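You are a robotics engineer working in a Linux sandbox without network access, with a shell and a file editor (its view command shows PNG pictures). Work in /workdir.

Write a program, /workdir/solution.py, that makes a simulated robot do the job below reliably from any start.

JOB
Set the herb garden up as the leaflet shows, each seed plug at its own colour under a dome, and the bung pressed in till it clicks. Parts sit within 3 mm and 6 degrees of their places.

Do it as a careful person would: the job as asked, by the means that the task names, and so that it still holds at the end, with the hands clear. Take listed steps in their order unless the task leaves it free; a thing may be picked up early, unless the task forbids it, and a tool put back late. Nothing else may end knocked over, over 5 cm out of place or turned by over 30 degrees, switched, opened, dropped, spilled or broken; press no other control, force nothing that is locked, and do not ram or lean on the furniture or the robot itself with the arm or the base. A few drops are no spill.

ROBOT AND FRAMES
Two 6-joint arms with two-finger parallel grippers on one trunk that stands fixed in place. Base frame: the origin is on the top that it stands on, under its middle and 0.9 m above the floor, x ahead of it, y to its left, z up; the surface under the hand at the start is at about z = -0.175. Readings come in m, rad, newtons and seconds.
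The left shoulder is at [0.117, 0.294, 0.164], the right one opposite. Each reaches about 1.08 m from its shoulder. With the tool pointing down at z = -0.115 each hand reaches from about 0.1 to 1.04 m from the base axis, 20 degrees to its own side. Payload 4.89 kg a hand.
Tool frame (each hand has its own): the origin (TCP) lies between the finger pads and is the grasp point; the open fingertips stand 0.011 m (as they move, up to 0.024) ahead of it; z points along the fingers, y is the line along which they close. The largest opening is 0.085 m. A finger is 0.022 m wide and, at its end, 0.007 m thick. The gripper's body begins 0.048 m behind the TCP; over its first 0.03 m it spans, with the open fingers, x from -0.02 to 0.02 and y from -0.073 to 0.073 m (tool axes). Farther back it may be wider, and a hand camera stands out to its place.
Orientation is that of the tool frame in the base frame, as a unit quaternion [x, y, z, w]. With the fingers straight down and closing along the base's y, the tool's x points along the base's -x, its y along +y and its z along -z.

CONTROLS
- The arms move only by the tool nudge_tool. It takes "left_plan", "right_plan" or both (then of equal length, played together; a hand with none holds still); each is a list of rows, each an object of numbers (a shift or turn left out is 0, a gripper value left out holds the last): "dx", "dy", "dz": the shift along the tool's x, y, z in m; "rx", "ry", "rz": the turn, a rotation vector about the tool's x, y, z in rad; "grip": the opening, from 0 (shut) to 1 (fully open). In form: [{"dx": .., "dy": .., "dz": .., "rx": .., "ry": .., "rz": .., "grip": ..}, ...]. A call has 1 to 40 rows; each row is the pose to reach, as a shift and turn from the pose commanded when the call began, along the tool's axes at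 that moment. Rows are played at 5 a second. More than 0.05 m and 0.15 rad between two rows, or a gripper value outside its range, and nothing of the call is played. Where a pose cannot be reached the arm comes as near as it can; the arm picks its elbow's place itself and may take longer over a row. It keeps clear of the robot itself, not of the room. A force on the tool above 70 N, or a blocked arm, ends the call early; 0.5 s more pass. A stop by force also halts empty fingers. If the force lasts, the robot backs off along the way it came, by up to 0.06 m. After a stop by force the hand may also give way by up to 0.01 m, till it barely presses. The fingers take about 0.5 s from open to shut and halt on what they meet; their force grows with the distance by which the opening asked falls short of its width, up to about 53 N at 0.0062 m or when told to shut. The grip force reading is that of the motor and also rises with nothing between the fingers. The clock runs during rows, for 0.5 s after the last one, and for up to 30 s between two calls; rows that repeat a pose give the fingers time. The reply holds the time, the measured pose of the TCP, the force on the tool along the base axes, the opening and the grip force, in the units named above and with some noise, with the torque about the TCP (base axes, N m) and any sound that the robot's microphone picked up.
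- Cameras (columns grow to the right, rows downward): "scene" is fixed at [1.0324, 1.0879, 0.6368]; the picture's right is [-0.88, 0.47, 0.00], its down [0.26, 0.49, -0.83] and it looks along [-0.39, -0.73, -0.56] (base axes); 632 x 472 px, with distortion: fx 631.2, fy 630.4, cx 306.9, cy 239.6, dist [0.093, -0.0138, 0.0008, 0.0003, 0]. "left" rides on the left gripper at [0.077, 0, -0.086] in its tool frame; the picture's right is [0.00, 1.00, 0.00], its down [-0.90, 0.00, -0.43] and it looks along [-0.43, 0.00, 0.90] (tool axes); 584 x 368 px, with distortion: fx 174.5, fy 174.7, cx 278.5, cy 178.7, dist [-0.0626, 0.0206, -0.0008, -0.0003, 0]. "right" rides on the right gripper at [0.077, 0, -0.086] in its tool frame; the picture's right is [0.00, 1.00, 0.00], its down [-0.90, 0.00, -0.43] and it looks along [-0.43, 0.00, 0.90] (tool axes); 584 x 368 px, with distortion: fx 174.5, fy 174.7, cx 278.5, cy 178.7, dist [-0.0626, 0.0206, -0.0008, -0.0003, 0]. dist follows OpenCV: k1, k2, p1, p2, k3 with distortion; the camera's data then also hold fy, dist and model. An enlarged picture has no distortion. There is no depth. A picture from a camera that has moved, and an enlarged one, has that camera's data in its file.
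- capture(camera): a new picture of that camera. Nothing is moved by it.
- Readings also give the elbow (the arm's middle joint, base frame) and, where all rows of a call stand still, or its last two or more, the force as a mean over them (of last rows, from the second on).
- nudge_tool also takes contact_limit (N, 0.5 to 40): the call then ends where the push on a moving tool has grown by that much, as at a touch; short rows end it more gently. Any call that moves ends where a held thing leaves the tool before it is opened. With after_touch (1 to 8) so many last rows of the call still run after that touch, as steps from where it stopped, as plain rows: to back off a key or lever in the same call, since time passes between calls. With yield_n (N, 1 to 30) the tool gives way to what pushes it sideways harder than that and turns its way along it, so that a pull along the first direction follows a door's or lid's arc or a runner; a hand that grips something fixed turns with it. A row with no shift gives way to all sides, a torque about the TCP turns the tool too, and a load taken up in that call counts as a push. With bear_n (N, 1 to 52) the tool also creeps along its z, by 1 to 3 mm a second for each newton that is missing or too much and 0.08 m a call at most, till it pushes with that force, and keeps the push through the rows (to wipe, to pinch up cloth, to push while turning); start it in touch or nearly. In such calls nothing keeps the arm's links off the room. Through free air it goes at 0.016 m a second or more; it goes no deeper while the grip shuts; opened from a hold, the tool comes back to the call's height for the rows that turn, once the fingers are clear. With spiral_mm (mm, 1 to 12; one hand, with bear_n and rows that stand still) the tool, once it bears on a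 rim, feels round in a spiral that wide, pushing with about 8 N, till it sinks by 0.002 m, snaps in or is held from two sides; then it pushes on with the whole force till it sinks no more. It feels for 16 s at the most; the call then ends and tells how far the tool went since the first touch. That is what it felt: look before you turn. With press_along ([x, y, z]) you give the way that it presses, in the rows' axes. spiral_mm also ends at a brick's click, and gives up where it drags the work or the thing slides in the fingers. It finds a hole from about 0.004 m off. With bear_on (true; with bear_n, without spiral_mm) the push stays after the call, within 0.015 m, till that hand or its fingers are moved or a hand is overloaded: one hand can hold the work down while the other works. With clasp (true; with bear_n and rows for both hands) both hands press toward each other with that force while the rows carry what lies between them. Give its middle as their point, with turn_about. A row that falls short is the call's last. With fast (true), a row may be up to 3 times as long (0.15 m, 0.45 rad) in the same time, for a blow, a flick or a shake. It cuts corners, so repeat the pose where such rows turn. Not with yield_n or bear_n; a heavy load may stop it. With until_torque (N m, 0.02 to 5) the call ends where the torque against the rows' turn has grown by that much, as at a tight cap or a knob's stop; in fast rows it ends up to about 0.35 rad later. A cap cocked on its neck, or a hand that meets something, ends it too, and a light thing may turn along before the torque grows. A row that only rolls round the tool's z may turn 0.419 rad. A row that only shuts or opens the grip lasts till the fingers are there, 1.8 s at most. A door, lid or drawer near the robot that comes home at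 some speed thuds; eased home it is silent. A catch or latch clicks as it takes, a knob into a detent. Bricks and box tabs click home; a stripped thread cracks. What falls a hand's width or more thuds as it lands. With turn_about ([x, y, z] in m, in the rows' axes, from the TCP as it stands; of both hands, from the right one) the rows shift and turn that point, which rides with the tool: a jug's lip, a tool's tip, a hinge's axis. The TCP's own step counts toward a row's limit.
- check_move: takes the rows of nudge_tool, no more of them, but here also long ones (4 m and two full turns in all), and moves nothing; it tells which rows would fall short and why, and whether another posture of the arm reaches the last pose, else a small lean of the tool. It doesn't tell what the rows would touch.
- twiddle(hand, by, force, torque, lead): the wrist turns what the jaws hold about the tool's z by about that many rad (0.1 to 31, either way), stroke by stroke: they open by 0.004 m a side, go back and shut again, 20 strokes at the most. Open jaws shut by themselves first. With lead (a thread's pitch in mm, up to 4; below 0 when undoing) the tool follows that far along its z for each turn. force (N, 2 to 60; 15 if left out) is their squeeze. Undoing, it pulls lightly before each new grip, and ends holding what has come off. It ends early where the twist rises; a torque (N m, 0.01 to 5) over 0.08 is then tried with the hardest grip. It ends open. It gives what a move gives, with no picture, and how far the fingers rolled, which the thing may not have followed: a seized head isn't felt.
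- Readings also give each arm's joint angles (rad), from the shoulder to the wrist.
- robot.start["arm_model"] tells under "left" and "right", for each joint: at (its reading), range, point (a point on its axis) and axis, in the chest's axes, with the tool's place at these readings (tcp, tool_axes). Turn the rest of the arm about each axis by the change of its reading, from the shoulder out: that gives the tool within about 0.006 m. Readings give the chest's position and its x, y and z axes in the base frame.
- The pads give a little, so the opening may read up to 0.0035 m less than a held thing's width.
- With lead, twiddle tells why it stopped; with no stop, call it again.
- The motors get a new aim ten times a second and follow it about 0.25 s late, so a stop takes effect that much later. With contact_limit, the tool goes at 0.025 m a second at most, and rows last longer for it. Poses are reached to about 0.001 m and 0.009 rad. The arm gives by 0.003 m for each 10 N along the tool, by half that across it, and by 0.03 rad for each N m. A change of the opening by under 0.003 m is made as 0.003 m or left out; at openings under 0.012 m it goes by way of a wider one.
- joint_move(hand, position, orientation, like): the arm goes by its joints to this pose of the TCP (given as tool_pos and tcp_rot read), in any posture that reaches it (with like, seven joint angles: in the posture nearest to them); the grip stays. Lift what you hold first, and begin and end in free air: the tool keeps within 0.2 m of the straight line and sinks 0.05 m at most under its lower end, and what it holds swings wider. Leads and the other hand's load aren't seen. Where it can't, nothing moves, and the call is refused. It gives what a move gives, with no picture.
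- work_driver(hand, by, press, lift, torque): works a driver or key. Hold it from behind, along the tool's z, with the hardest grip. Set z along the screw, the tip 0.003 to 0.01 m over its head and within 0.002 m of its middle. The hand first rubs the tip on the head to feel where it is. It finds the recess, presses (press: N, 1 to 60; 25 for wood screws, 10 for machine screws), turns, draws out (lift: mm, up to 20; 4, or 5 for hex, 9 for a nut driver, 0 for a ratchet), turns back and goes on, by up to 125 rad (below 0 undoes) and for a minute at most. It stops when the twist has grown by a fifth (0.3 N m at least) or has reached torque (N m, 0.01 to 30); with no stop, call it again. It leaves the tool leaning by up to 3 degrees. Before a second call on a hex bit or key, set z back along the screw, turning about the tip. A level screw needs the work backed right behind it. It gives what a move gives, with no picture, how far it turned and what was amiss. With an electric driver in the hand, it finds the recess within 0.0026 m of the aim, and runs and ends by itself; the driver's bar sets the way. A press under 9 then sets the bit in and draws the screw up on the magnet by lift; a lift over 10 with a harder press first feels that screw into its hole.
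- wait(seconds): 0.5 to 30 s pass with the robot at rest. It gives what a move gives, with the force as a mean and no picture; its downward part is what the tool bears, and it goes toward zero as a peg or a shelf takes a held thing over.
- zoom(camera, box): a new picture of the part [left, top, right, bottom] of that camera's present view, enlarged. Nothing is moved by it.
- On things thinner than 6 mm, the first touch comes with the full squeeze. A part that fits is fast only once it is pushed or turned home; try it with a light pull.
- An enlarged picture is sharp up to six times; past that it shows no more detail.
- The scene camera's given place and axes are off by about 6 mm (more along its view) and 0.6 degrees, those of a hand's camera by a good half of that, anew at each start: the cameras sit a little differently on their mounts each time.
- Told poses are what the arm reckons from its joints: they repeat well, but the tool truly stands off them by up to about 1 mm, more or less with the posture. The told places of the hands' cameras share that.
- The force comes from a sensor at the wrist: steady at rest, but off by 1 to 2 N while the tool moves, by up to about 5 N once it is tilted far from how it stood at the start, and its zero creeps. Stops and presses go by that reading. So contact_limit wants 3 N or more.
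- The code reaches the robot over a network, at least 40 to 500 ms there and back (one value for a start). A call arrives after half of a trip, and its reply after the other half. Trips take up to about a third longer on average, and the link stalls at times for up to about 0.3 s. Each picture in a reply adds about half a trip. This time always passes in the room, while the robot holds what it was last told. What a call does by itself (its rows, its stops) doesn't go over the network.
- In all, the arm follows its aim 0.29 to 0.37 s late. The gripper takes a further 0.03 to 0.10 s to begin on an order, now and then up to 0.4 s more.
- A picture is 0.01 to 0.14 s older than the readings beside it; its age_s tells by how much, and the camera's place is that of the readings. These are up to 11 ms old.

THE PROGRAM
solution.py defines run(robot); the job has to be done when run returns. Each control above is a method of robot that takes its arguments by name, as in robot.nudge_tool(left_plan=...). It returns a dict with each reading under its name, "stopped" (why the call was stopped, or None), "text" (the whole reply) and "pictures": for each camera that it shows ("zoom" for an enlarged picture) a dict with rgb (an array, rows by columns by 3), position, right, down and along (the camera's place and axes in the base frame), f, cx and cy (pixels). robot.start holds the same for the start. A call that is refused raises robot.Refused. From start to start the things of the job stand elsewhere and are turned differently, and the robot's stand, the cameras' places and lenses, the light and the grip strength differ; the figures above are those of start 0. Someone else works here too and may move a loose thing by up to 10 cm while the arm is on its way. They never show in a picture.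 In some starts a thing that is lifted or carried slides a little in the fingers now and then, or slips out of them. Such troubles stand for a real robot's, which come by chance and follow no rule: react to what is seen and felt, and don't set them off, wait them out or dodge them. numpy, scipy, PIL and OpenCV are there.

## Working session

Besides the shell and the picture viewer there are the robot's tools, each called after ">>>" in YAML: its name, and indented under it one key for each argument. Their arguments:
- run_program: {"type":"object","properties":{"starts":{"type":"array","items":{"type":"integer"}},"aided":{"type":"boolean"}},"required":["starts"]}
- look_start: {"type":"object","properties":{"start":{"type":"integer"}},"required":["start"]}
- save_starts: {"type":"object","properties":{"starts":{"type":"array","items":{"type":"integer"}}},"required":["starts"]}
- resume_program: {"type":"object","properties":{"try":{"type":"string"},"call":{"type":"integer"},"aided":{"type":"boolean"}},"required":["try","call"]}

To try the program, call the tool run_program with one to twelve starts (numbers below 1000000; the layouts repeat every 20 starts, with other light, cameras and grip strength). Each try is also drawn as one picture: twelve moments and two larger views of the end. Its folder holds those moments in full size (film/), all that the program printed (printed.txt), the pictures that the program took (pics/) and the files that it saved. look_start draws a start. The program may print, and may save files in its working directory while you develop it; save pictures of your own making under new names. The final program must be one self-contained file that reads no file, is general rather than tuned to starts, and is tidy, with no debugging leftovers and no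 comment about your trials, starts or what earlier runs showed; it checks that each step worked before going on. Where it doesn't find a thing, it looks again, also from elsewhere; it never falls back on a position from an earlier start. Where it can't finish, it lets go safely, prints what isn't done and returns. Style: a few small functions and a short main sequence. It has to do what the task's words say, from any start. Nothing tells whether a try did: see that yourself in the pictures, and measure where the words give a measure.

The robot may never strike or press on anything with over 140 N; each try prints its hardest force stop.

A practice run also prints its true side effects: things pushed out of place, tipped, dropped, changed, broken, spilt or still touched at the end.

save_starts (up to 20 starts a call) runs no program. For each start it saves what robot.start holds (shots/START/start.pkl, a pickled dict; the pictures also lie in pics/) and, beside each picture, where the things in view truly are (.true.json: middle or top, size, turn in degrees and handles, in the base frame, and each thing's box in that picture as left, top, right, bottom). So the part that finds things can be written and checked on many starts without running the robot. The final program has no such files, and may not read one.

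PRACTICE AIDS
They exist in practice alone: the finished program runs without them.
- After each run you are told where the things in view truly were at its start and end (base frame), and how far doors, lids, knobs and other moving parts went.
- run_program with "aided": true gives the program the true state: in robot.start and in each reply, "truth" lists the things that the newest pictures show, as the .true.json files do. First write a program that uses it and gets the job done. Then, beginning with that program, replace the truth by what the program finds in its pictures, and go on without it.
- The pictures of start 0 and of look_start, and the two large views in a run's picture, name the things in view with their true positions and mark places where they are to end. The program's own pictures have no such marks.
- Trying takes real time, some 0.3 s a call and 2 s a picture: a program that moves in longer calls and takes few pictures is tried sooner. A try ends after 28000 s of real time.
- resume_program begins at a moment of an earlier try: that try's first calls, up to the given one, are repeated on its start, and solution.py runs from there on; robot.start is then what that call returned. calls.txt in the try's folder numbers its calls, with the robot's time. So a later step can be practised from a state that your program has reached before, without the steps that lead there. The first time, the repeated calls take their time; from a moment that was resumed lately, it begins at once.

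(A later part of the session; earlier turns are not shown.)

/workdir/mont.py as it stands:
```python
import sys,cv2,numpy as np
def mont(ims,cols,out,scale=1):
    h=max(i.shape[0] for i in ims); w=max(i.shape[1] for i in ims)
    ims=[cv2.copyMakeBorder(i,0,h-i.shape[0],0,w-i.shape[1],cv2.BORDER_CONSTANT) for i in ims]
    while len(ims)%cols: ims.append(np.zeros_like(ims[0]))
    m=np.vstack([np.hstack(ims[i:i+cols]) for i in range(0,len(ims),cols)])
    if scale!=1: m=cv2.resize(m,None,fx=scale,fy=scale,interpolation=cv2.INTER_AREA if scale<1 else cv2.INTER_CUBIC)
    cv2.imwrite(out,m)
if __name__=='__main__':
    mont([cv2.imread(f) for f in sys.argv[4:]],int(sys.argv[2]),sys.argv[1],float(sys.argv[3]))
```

View /workdir/v/a.png

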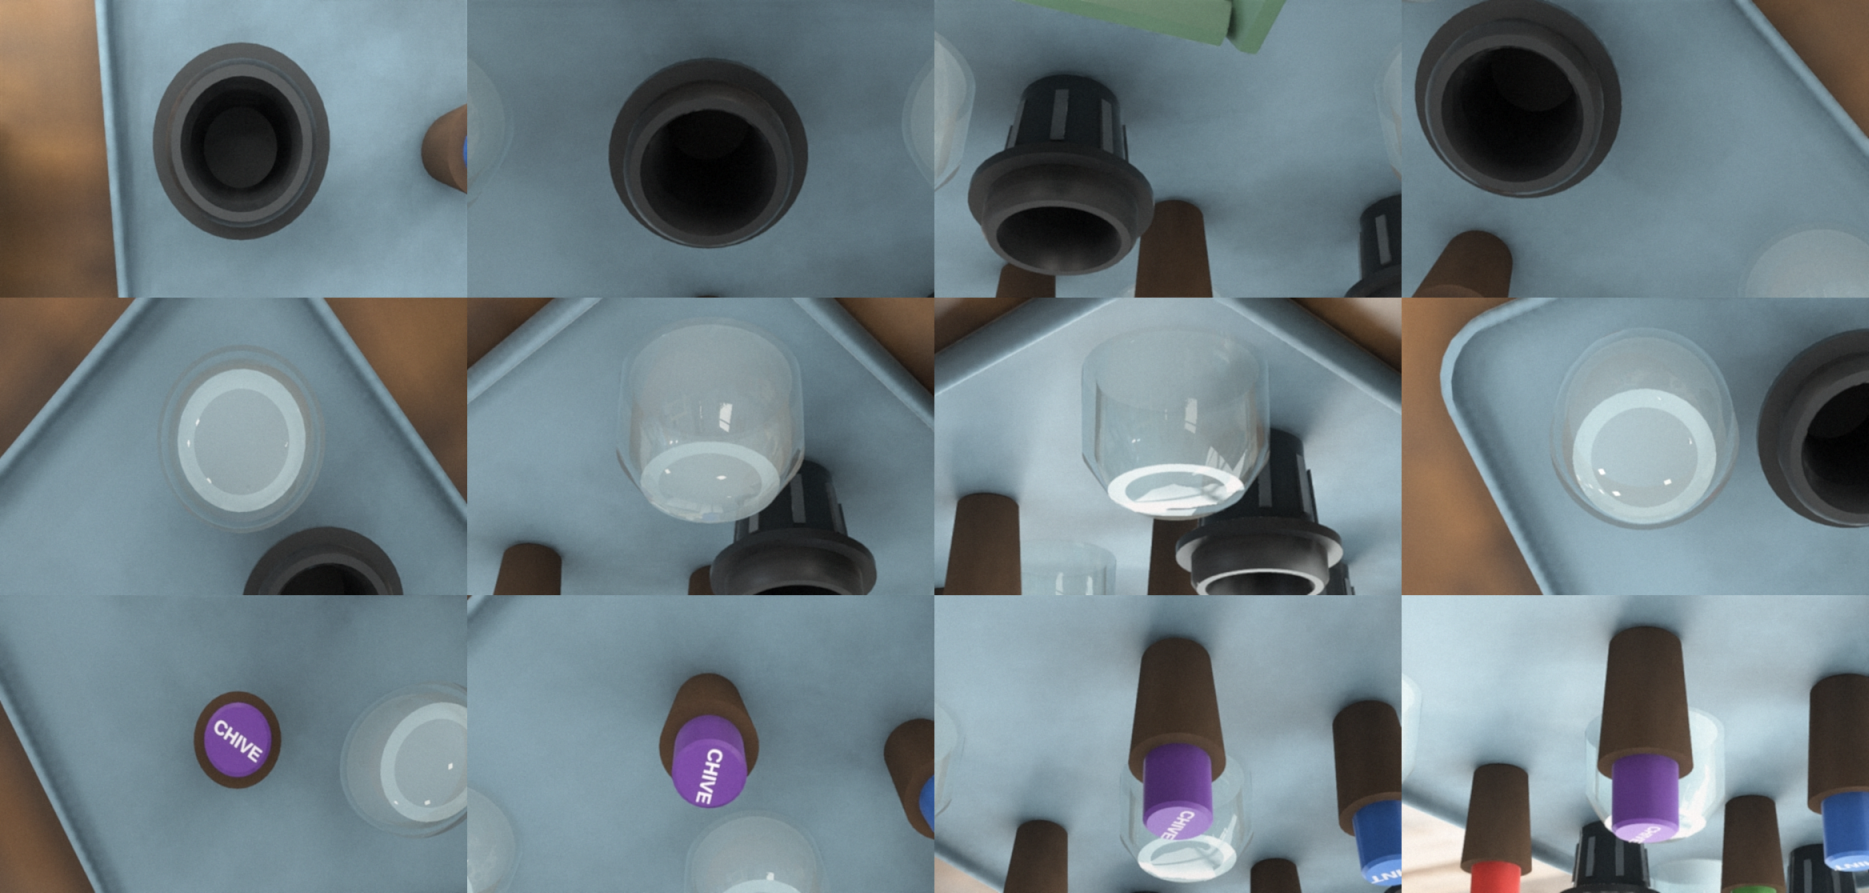

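View /workdir/v/b.png

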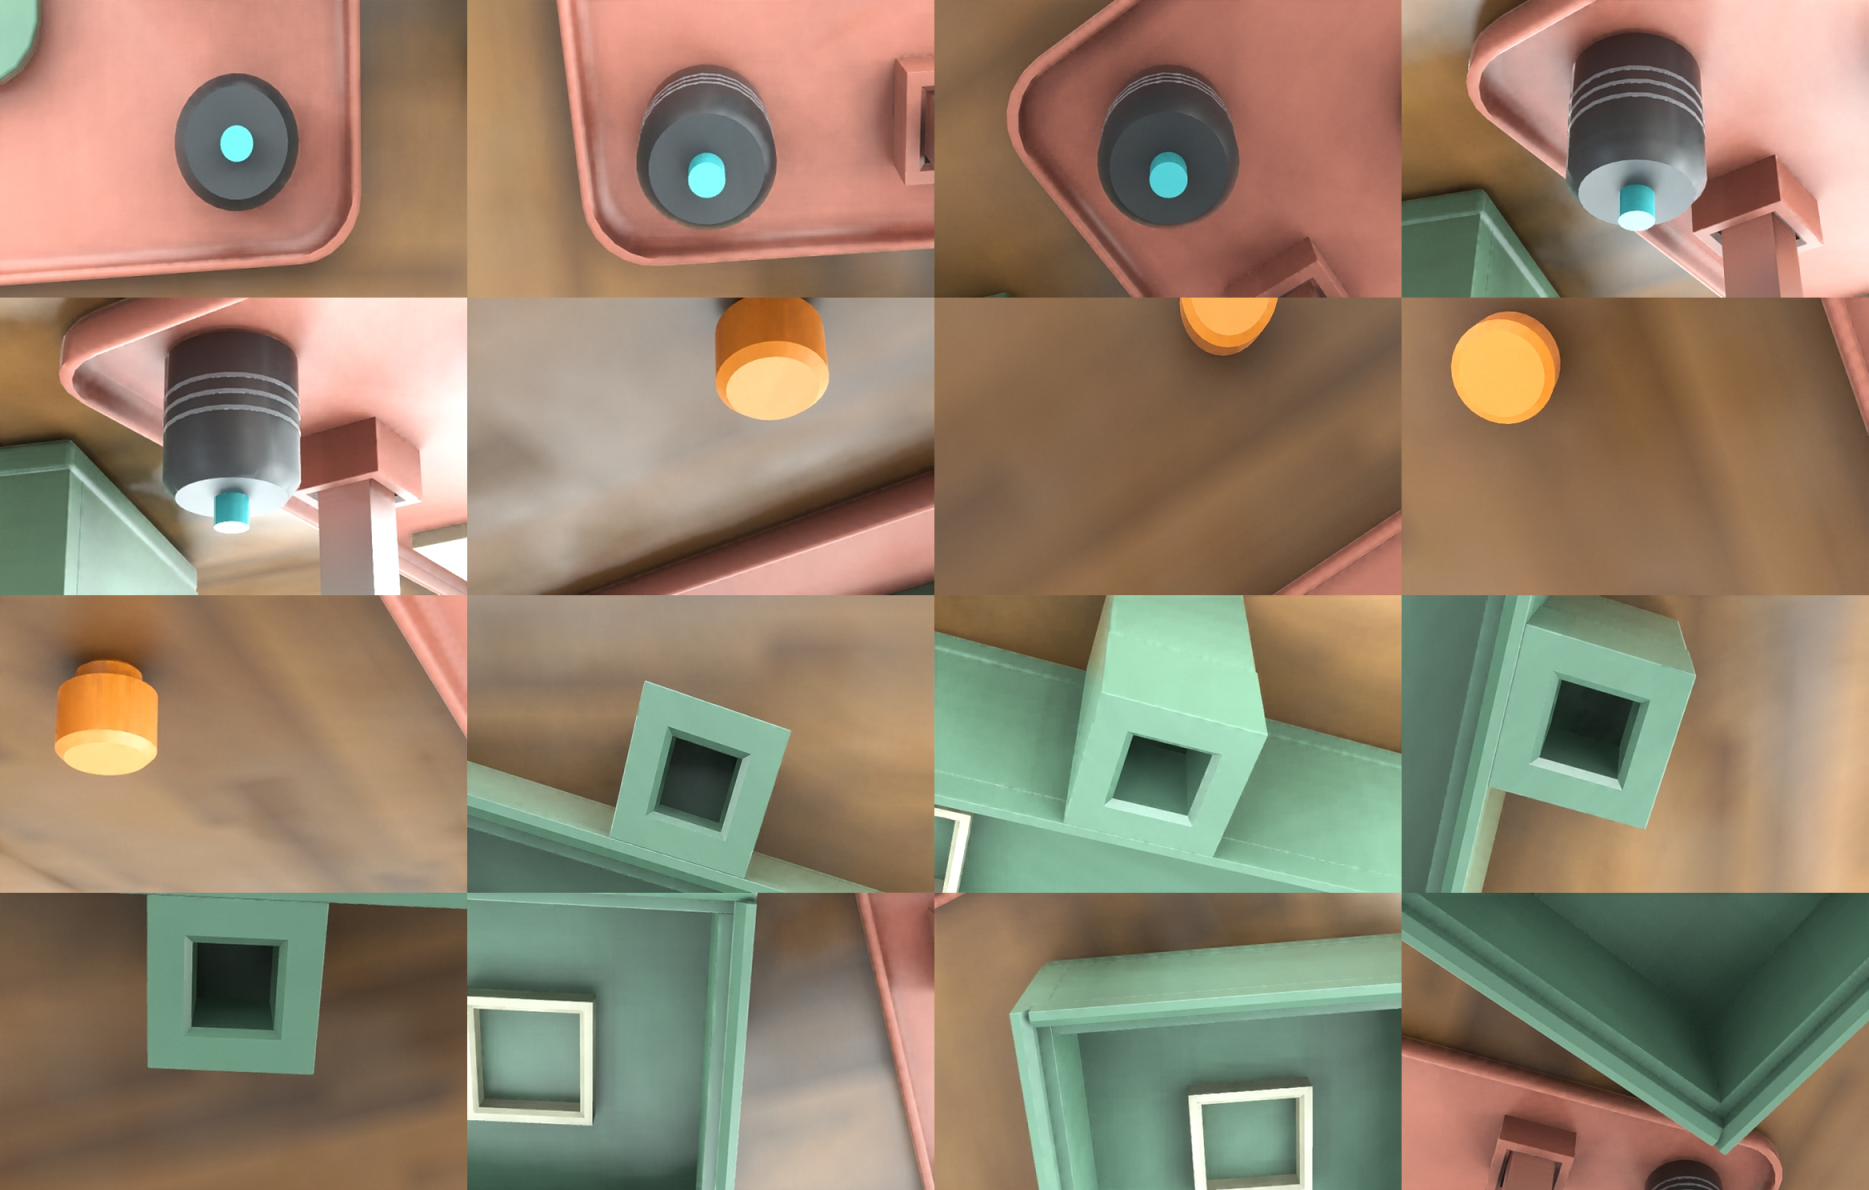

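```bash
cd /workdir; cat > geo.py <<'EOF'
import numpy as np, cv2, pickle
from scipy.spatial.transform import Rotation as Rot
from scipy.optimize import least_squares
from mont import mont
def rv(w): return Rot.from_rotvec(w).as_matrix()
def Rz(a): return rv([0,0,a])
class V:
    def __init__(s,pic,cal=np.zeros(6)):
        s.pic=pic; s.rgb=pic['rgb']; s.C0=np.array([pic['right'],pic['down'],pic['along']],float).T; s.p0=np.array(pic['position'],float)
        s.f=np.array([pic['f'],pic.get('fy',pic['f'])]); s.c=np.array([pic['cx'],pic['cy']]); s.dist=pic.get('dist')
        s.set(cal)
        s.img=cv2.GaussianBlur(np.sqrt(s.rgb.astype(np.float32))*16,(0,0),0.8)
    def set(s,cal):
        s.p=s.p0+s.C0@cal[:3]; s.C=s.C0@rv(cal[3:6])
    def proj(s,P):
        q=(np.asarray(P)-s.p)@s.C; n=q[...,:2]/np.maximum(q[...,2:],1e-3)
        if s.dist is not None:
            k1,k2,p1,p2,_=s.dist; x,y=n[...,0],n[...,1]; r=x*x+y*y; g=1+k1*r+k2*r*r
            n=np.stack([x*g+2*p1*x*y+p2*(r+2*x*x),y*g+p1*(r+2*y*y)+2*p2*x*y],-1)
        return n*s.f+s.c
    def ray(s,uv):
        n=(np.asarray(uv,float)-s.c)/s.f
        if s.dist is not None: n=cv2.undistortPoints(n.reshape(-1,1,2),np.eye(3),np.array(s.dist)).reshape(n.shape)
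        return np.concatenate([n,np.ones(n.shape[:-1]+(1,))],-1)@s.C.T
    def hit(s,uv,z):
        d=s.ray(uv); return s.p+d*((z-s.p[2])/d[...,2:])
def plane(v,o,ex,ey,rx,ry,res,grid=0.01):
    X,Y=np.meshgrid(np.arange(rx[0],rx[1],res),np.arange(ry[1],ry[0],-res))
    uv=v.proj(np.array(o)+X[...,None]*ex+Y[...,None]*ey).astype(np.float32)
    im=cv2.remap(v.rgb[...,::-1],uv[...,0],uv[...,1],cv2.INTER_CUBIC).copy()
    if grid:
        ov=im.copy()
        for x in np.arange(np.ceil(rx[0]/grid),rx[1]/grid):
            u=int(round((x*grid-rx[0])/res)); cv2.line(ov,(u,0),(u,im.shape[0]),(0,255,255),1); cv2.putText(im,'%d'%round(x*grid*1000),(u+1,10),0,0.33,(0,255,255))
        for y in np.arange(np.ceil(ry[0]/grid),ry[1]/grid):
            u=int(round((ry[1]-y*grid)/res)); cv2.line(ov,(0,u),(im.shape[1],u),(0,255,255),1); cv2.putText(im,'%d'%round(y*grid*1000),(0,u-1),0,0.33,(0,255,255))
        im=cv2.addWeighted(im,0.75,ov,0.25,0)
    return im
def seg(a,b,n=12,m=0.08):
    a,b=np.array(a,float),np.array(b,float); t=np.linspace(m,1-m,n)[:,None]
    return np.hstack([a+t*(b-a),np.tile((b-a)/np.linalg.norm(b-a),(n,1))])
def rect(cx,cy,z,hx,hy,n=12):
    c=[(cx-hx,cy-hy,z),(cx+hx,cy-hy,z),(cx+hx,cy+hy,z),(cx-hx,cy+hy,z)]
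    return np.vstack([seg(c[i],c[(i+1)%4],n) for i in range(4)])
def ring(cx,cy,z,r,n=24):
    a=np.arange(n)*2*np.pi/n
    return np.c_[cx+r*np.cos(a),cy+r*np.sin(a),np.full(n,z),-np.sin(a),np.cos(a),np.zeros(n)]
def put(E,p,R): return np.hstack([E[:,:3]@R.T+p,E[:,3:]@R.T])
def match(v,E,w):
    uv=v.proj(E[:,:3]); t=v.proj(E[:,:3]+1e-4*E[:,3:])-uv; t/=np.linalg.norm(t,axis=1,keepdims=True)+1e-12; n=np.c_[-t[:,1],t[:,0]]
    s=np.arange(-w-1,w+1.01,0.5)
    Q=(uv[:,None,None]+s[None,:,None,None]*n[:,None,None]+np.array([-2,0,2])[None,None,:,None]*t[:,None,None]).astype(np.float32)
    I=cv2.remap(v.img,Q[...,0].reshape(len(E),-1),Q[...,1].reshape(len(E),-1),cv2.INTER_LINEAR,borderMode=cv2.BORDER_REPLICATE).reshape(len(E),len(s),3,3).mean(2)
    g=np.linalg.norm(I[:,2:]-I[:,:-2],axis=2); s=s[1:-1]
    k=np.clip(np.argmax(g*np.exp(-0.5*(s/w)**2),1),1,len(s)-2); i=np.arange(len(E))
    a,b,c=g[i,k-1],g[i,k],g[i,k+1]; d=s[k]+0.5*np.clip(0.5*(a-c)/np.minimum(a-2*b+c,-1e-6),-1,1)
    H,W=v.rgb.shape[:2]
    ok=(b>3)&(uv[:,0]>3)&(uv[:,0]<W-4)&(uv[:,1]>3)&(uv[:,1]<H-4)&((E[:,:3]-v.p)@v.C[:,2]>0.02)
    return uv+d[:,None]*n,n,ok
def draw(v,E,col=(0,0,255),im=None,sc=1):
    if im is None: im=cv2.resize(v.rgb[...,::-1],None,fx=sc,fy=sc,interpolation=cv2.INTER_CUBIC)
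    for u in v.proj(E[:,:3]):
        if abs(u).max()<3000: cv2.circle(im,(int(((u[0]+.5)*sc-.5)*16),int(((u[1]+.5)*sc-.5)*16)),16,col,-1,cv2.LINE_AA,4)
    return im
def fit(views,model,x0,widths,prior=None):
    """model(x)->(cal, list of E per view); x0 dict"""
    keys=list(x0); x=np.array([x0[k] for k in keys],float)
    for w in widths:
        cal,Es=model(dict(zip(keys,x)))
        for v in views: v.set(cal)
        M=[match(v,E,w) for v,E in zip(views,Es)]
        def res(x):
            cal,Es=model(dict(zip(keys,x))); out=[]
            for v,E,(m,n,ok) in zip(views,Es,M):
                v.set(cal); out.append(((v.proj(E[:,:3])-m)*n).sum(1)[ok])
            return np.concatenate(out+[(x-np.array([x0[k] for k in keys]))*20])
        r=least_squares(res,x,loss='cauchy',f_scale=max(0.4,w/6),x_scale=0.001,max_nfev=15); x=r.x
    res(x)
    return dict(zip(keys,x)),r.fun
EOF
cat > m1.py <<'EOF'
from geo import *
L=pickle.load(open('runs/004_start1/log.pkl','rb'))
a=np.radians(73);R=Rz(a)
v=V(L[0]['pic']); i1=plane(v,np.array([0.553,-0.049,-0.105]),R[:,0],R[:,1],(-0.14,0.14),(-0.1,0.1),0.0003)
a=np.radians(94);R=Rz(a)
v=V(L[8]['pic']); i2=plane(v,[0.42,-0.371,-0.166],R[:,0],R[:,1],(-0.14,0.14),(-0.07,0.07),0.0003)
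v=V(L[13]['pic']); i3=plane(v,[0.42,-0.371,-0.163],R[:,0],R[:,1],(-0.14,0.14),(-0.23,-0.05),0.0003)
v=V(L[0]['pic']); R=Rz(np.radians(73)); i4=plane(v,np.array([0.553,-0.049,-0.163]),R[:,0],R[:,1],(-0.14,0.14),(-0.1,0.1),0.0003)
mont([i1,i4,i2,i3],2,'v/a.png')
EOF
python3 m1.py
```

```text
(no output)
```

View /workdir/v/a.png

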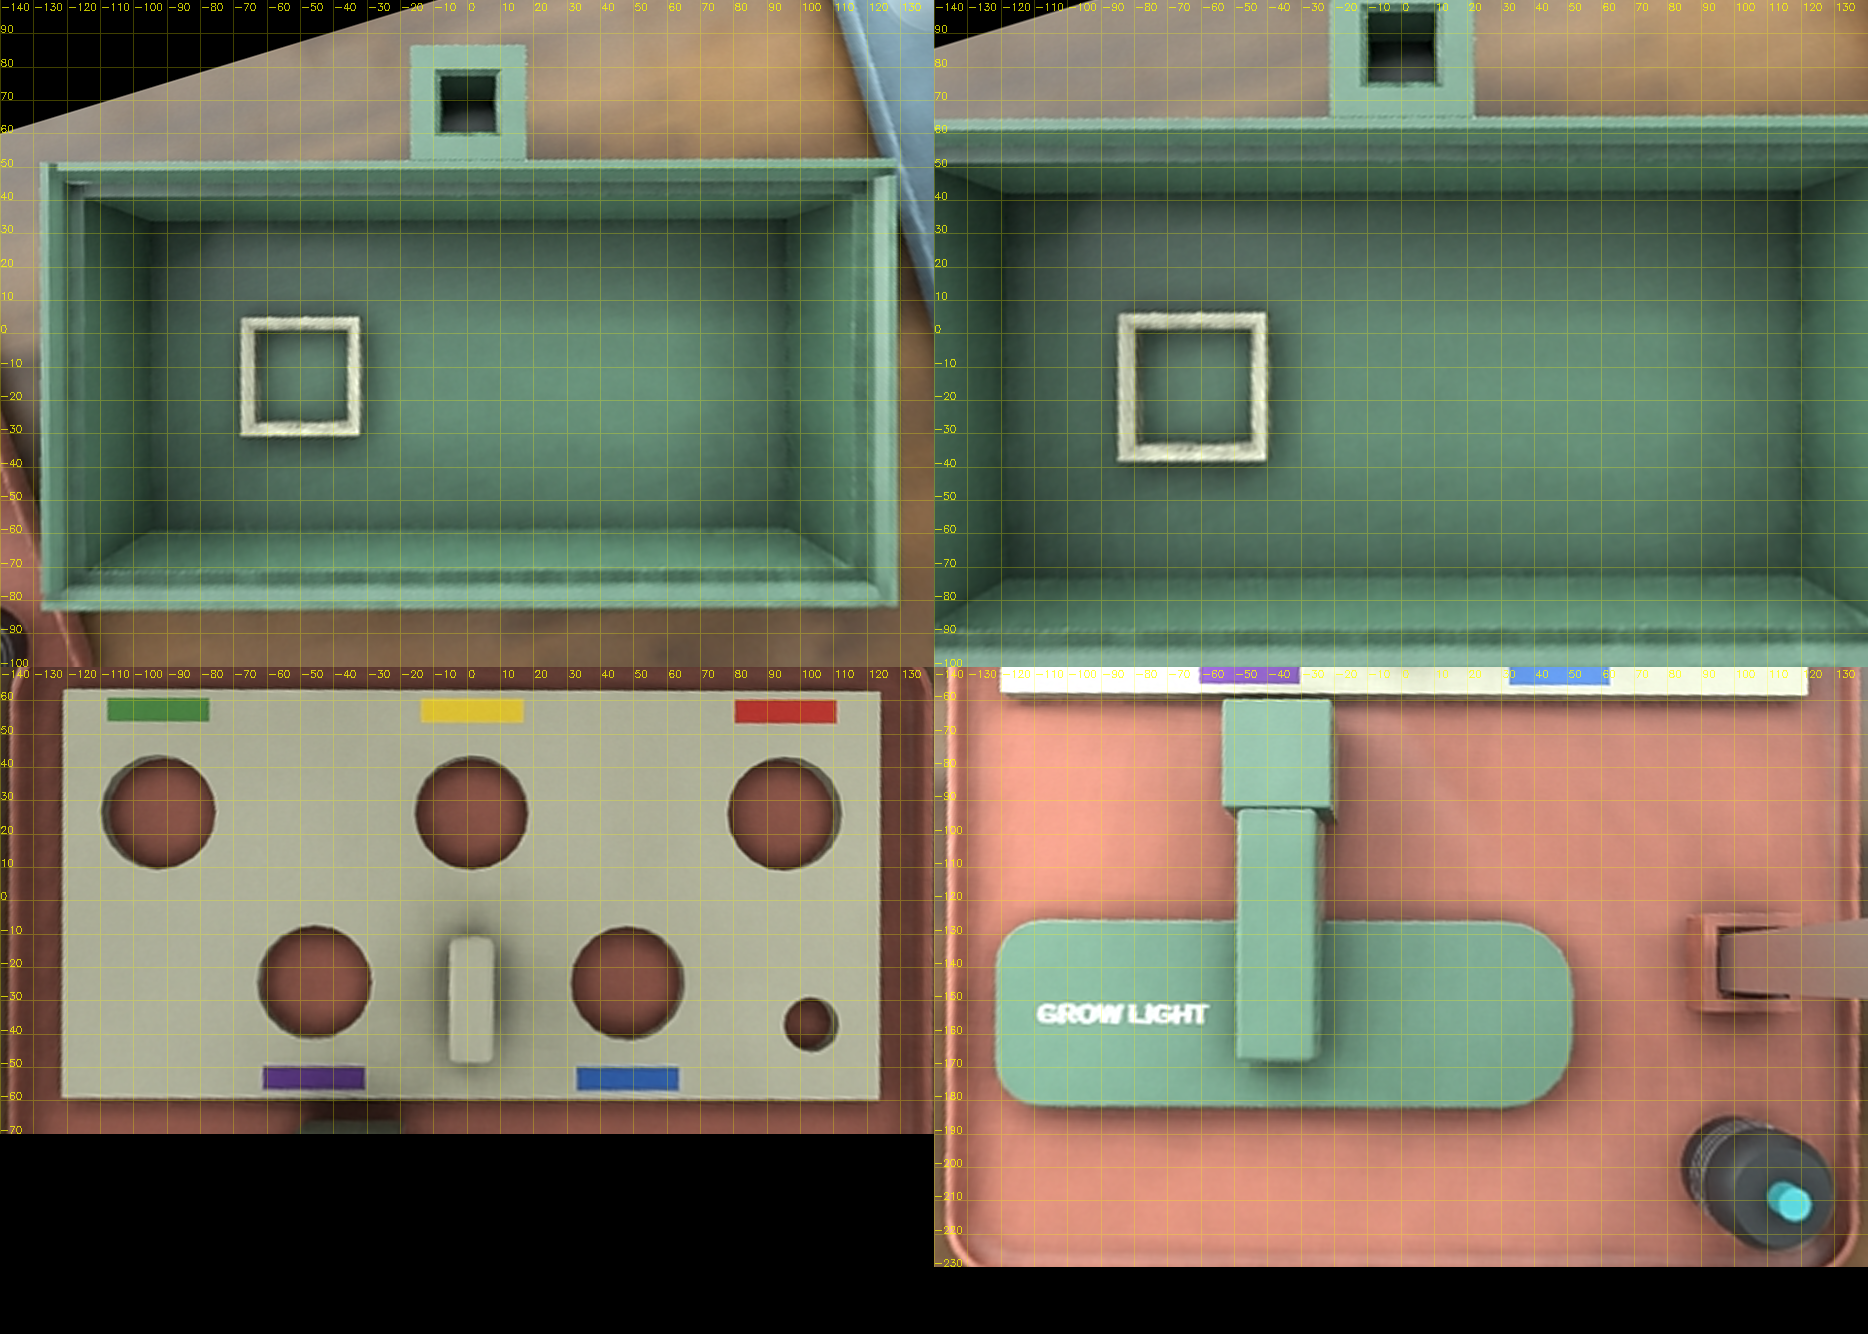

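```bash
cd /workdir; cat > m2.py <<'EOF'
from geo import *
L=pickle.load(open('runs/004_start1/log.pkl','rb')); L5=pickle.load(open('runs/005_start1/log.pkl','rb'))
tv=[V(l['pic']) for l in L if l['tag']=='tank']+[V(l['pic']) for l in L5 if l['tag'] in('socket','rim')]
dv=[V(l['pic']) for l in L if l['tag']=='deck']+[V(L[11]['pic']),V(L[12]['pic'])]
a=np.radians(73); c=np.array([0.553,-0.049])+0.017*np.array([np.sin(a),-np.cos(a)])
x0=dict(c0=0,c1=0,c2=0,c3=0,c4=0,c5=0,tx=c[0],ty=c[1],tz=-0.175,ta=a,dx=0.42,dy=-0.371,dz=-0.165,da=np.radians(94))
g0=dict(hx=.126,hy=.066,sh=.017,sy=.083,sz=.07,so=.0095,cx=-.062,cy=0,cz=.013,co=.022,ci=.017,Dx=.12,Dy=.06,h1=.092,hy1=.025,h2=.046,hy2=-.025,r=.0165,bx=.1,by=-.038,br=.008,my=.055,my2=-.055,mw=.015,mh=.0035)
def model(x):
    g={**g0,**x}; G=type('G',(),g)
    T=np.vstack([rect(0,0,.07,G.hx,G.hy,30),rect(0,G.sy,G.sz,G.sh,G.sh,10)[10:],rect(0,G.sy,G.sz,G.so,G.so,8),rect(G.cx,G.cy,G.cz,G.co,G.co),rect(G.cx,G.cy,G.cz,G.ci,G.ci)])
    H=[(-G.h1,G.hy1),(0,G.hy1),(G.h1,G.hy1),(-G.h2,G.hy2),(G.h2,G.hy2)]
    D=np.vstack([rect(0,0,0,G.Dx,G.Dy,20),ring(G.bx,G.by,0,G.br)]+[ring(*h,0,G.r) for h in H]+[rect(h[0],G.my if h[1]>0 else G.my2,0,G.mw,G.mh,4) for h in H])
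    T=put(T,[G.tx,G.ty,G.tz],Rz(G.ta)); D=put(D,[G.dx,G.dy,G.dz],Rz(G.da))
    return np.array([g['c%d'%i] for i in range(6)]),[T]*len(tv)+[D]*len(dv)
x,r=fit(tv+dv,model,x0,[14,10,7,5,3])
print({k:round(v*1000,2) for k,v in x.items()},np.median(abs(r)))
x,r=fit(tv+dv,model,{**g0,**x},[4,3,2,2])
print({k:round(float(v)*1000,2) for k,v in x.items()},np.median(abs(r)))
pickle.dump(x,open('cal1.pkl','wb'))
cal,Es=model(x)
vs=tv+dv
mont([draw(vs[i],Es[i]) for i in [0,3,4,7,8,11,14,16,17]],3,'v/a.png')
for v,E in zip(vs,Es):
    m,n,ok=match(v,E,3); d=((v.proj(E[:,:3])-m)*n).sum(1); print(ok.sum(),np.median(abs(d[ok])).round(2),round(v.f[0]),end=' | ')
EOF
python3 m2.py
```

```text
{'c0': np.float64(-1.61), 'c1': np.float64(-0.86), 'c2': np.float64(4.93), 'c3': np.float64(-3.51), 'c4': np.float64(3.04), 'c5': np.float64(1.43), 'tx': np.float64(569.71), 'ty': np.float64(-53.51), 'tz': np.float64(-174.86), 'ta': np.float64(1278.78), 'dx': np.float64(421.42), 'dy': np.float64(-370.54), 'dz': np.float64(-165.48), 'da': np.float64(1638.25)} 0.47857046563914074
{'hx': 126.02, 'hy': 66.01, 'sh': 17.01, 'sy': 82.92, 'sz': 70.09, 'so': 9.85, 'cx': -61.17, 'cy': 0.02, 'cz': 16.84, 'co': 21.85, 'ci': 16.74, 'Dx': 120.28, 'Dy': 60.2, 'h1': 92.05, 'hy1': 23.99, 'h2': 46.05, 'hy2': -26.0, 'r': 16.57, 'bx': 100.15, 'by': -37.97, 'br': 7.72, 'my': 55.52, 'my2': -55.4, 'mw': 14.9, 'mh': 4.72, 'c0': -1.9, 'c1': -0.94, 'c2': 4.83, 'c3': -4.11, 'c4': 4.36, 'c5': 0.77, 'tx': 569.66, 'ty': -53.55, 'tz': -174.88, 'ta': 1279.8, 'dx': 420.61, 'dy': -370.59, 'dz': -165.52, 'da': 1638.91} 0.31991426319443184
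278 0.28 274 | 244 0.35 331 | 278 0.57 330 | 278 0.6 337 | 244 0.85 335 | 254 0.39 329 | 264 1.3 336 | 72 0.11 816 | 100 0.42 1031 | 67 1.1 1008 | 68 0.24 1008 | 98 1.25 1122 | 114 1.4 978 | 30 0.18 999 | 246 0.24 395 | 301 0.23 326 | 263 0.28 393 | 298 0.1 399 | 292 0.27 409 | 218 0.25 411 | 
```

View /workdir/v/a.png

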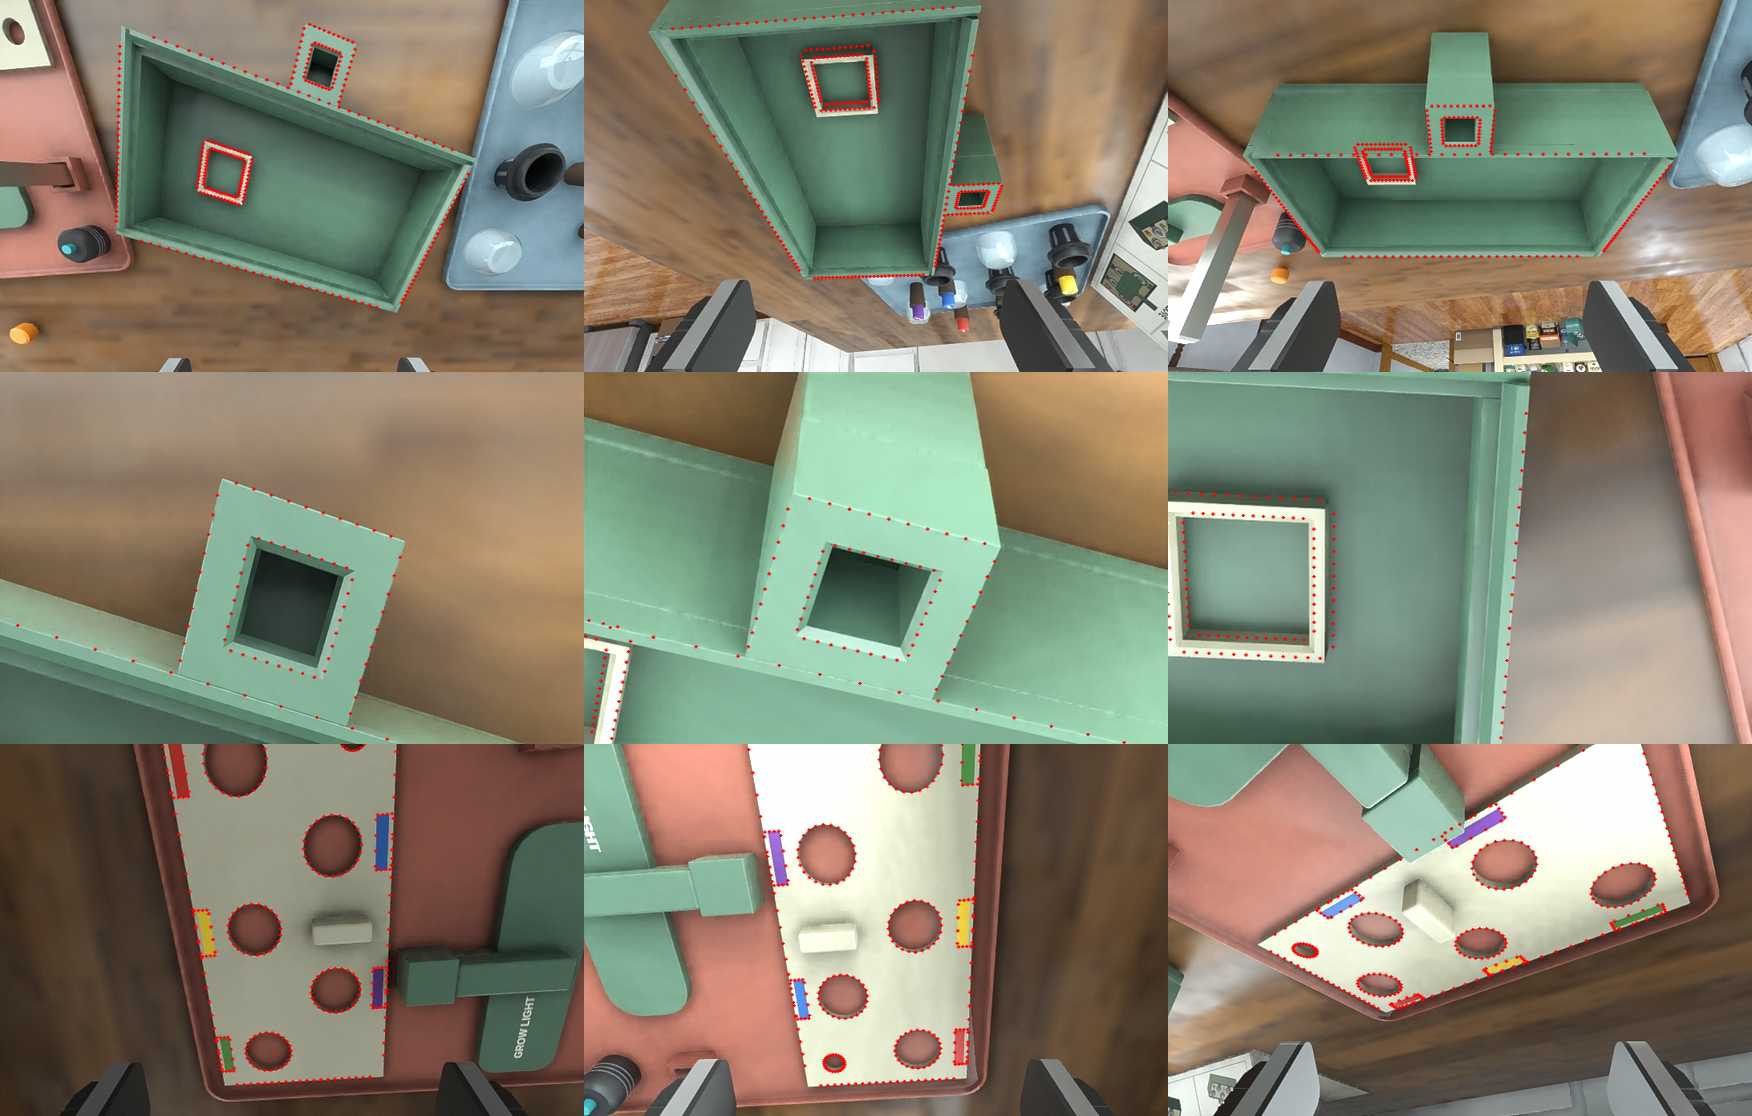

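```bash
cd /workdir; cat > m3.py <<'EOF'
from geo import *
L=pickle.load(open('runs/004_start1/log.pkl','rb')); L5=pickle.load(open('runs/005_start1/log.pkl','rb'))
x=pickle.load(open('cal1.pkl','rb')); cal=np.array([x['c%d'%i] for i in range(6)])
# cradle, marks, handle, lamp, post
tv=[V(l['pic'],cal) for l in L if l['tag']=='tank']+[V(l['pic'],cal) for l in L5 if l['tag'] in('socket','rim')]
def run(vs,geo,g0,p,R,widths,out=None,idx=None):
    def model(g):
        E=put(geo(type('G',(),g)),p,R); return cal,[E]*len(vs)
    g,r=fit(vs,model,g0,widths); print({k:round(float(v)*1000,2) for k,v in g.items()},np.median(abs(r)).round(2))
    return [draw(v,E) for v,E in zip(vs,model(g)[1])]
Tp,TR=[x['tx'],x['ty'],x['tz']],Rz(x['ta']); Dp,DR=[x['dx'],x['dy'],x['dz']],Rz(x['da'])
a=run(tv,lambda G:np.vstack([rect(G.cx,G.cy,G.cz,G.co,G.co),rect(G.cx,G.cy,G.cz,G.ci,G.ci)]),dict(cx=-.06,cy=0,cz=.022,co=.021,ci=.0168),Tp,TR,[4,3,2,2])
b=run(tv,lambda G:np.vstack([rect(0,G.sy,G.z,G.h,G.h)]),dict(sy=.083,z=.068,h=.0075),Tp,TR,[4,3,2,2])
dv=[V(l['pic'],cal) for l in L if l['tag'] in('deck','lamp')]
H=[(-.092,1),(0,1),(.092,1),(-.046,-1),(.046,-1)]
c=run(dv,lambda G:np.vstack([rect(h,s*G.my+G.o,0,G.mw,G.mh,4) for h,s in H]),dict(my=.054,o=0,mw=.015,mh=.0035),Dp,DR,[2,2,2])
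d=run(dv,lambda G:rect(0,G.y,G.z,G.hx,G.hy,6),dict(y=-.03,z=.02,hx=.006,hy=.017),Dp,DR,[5,4,3,2])
mont([a[3],a[11],b[8],d[1],d[3],d[5]],3,'v/a.png')
ims=[]
v=dv[6]
for z in (0.002,0.026): ims.append(plane(v,np.array(Dp)+[0,0,z],DR[:,0],DR[:,1],(-0.14,0.14),(-0.2,-0.05),0.0003))
ims.append(plane(dv[5],np.array(Dp)+DR@[-0.05,0,-0.0055],DR[:,1],np.array([0,0,1.]),(-0.22,0.06),(-0.01,0.1),0.0003))
ims.append(plane(dv[7],np.array(Dp)+DR@[0,-0.132,-0.0055],DR[:,0],np.array([0,0,1.]),(-0.1,0.18),(-0.01,0.16),0.0003))
mont(ims,2,'v/b.png')
EOF
python3 m3.py
```

```text
{'cx': -59.87, 'cy': -0.05, 'cz': 21.06, 'co': 21.2, 'ci': 16.69} 0.36
{'sy': 82.9, 'z': 68.39, 'h': 8.33} 0.35
{'my': 54.15, 'o': 0.07, 'mw': 14.88, 'mh': 3.38} 0.39
{'y': -28.58, 'z': 19.1, 'hx': 5.99, 'hy': 16.76} 0.37
```

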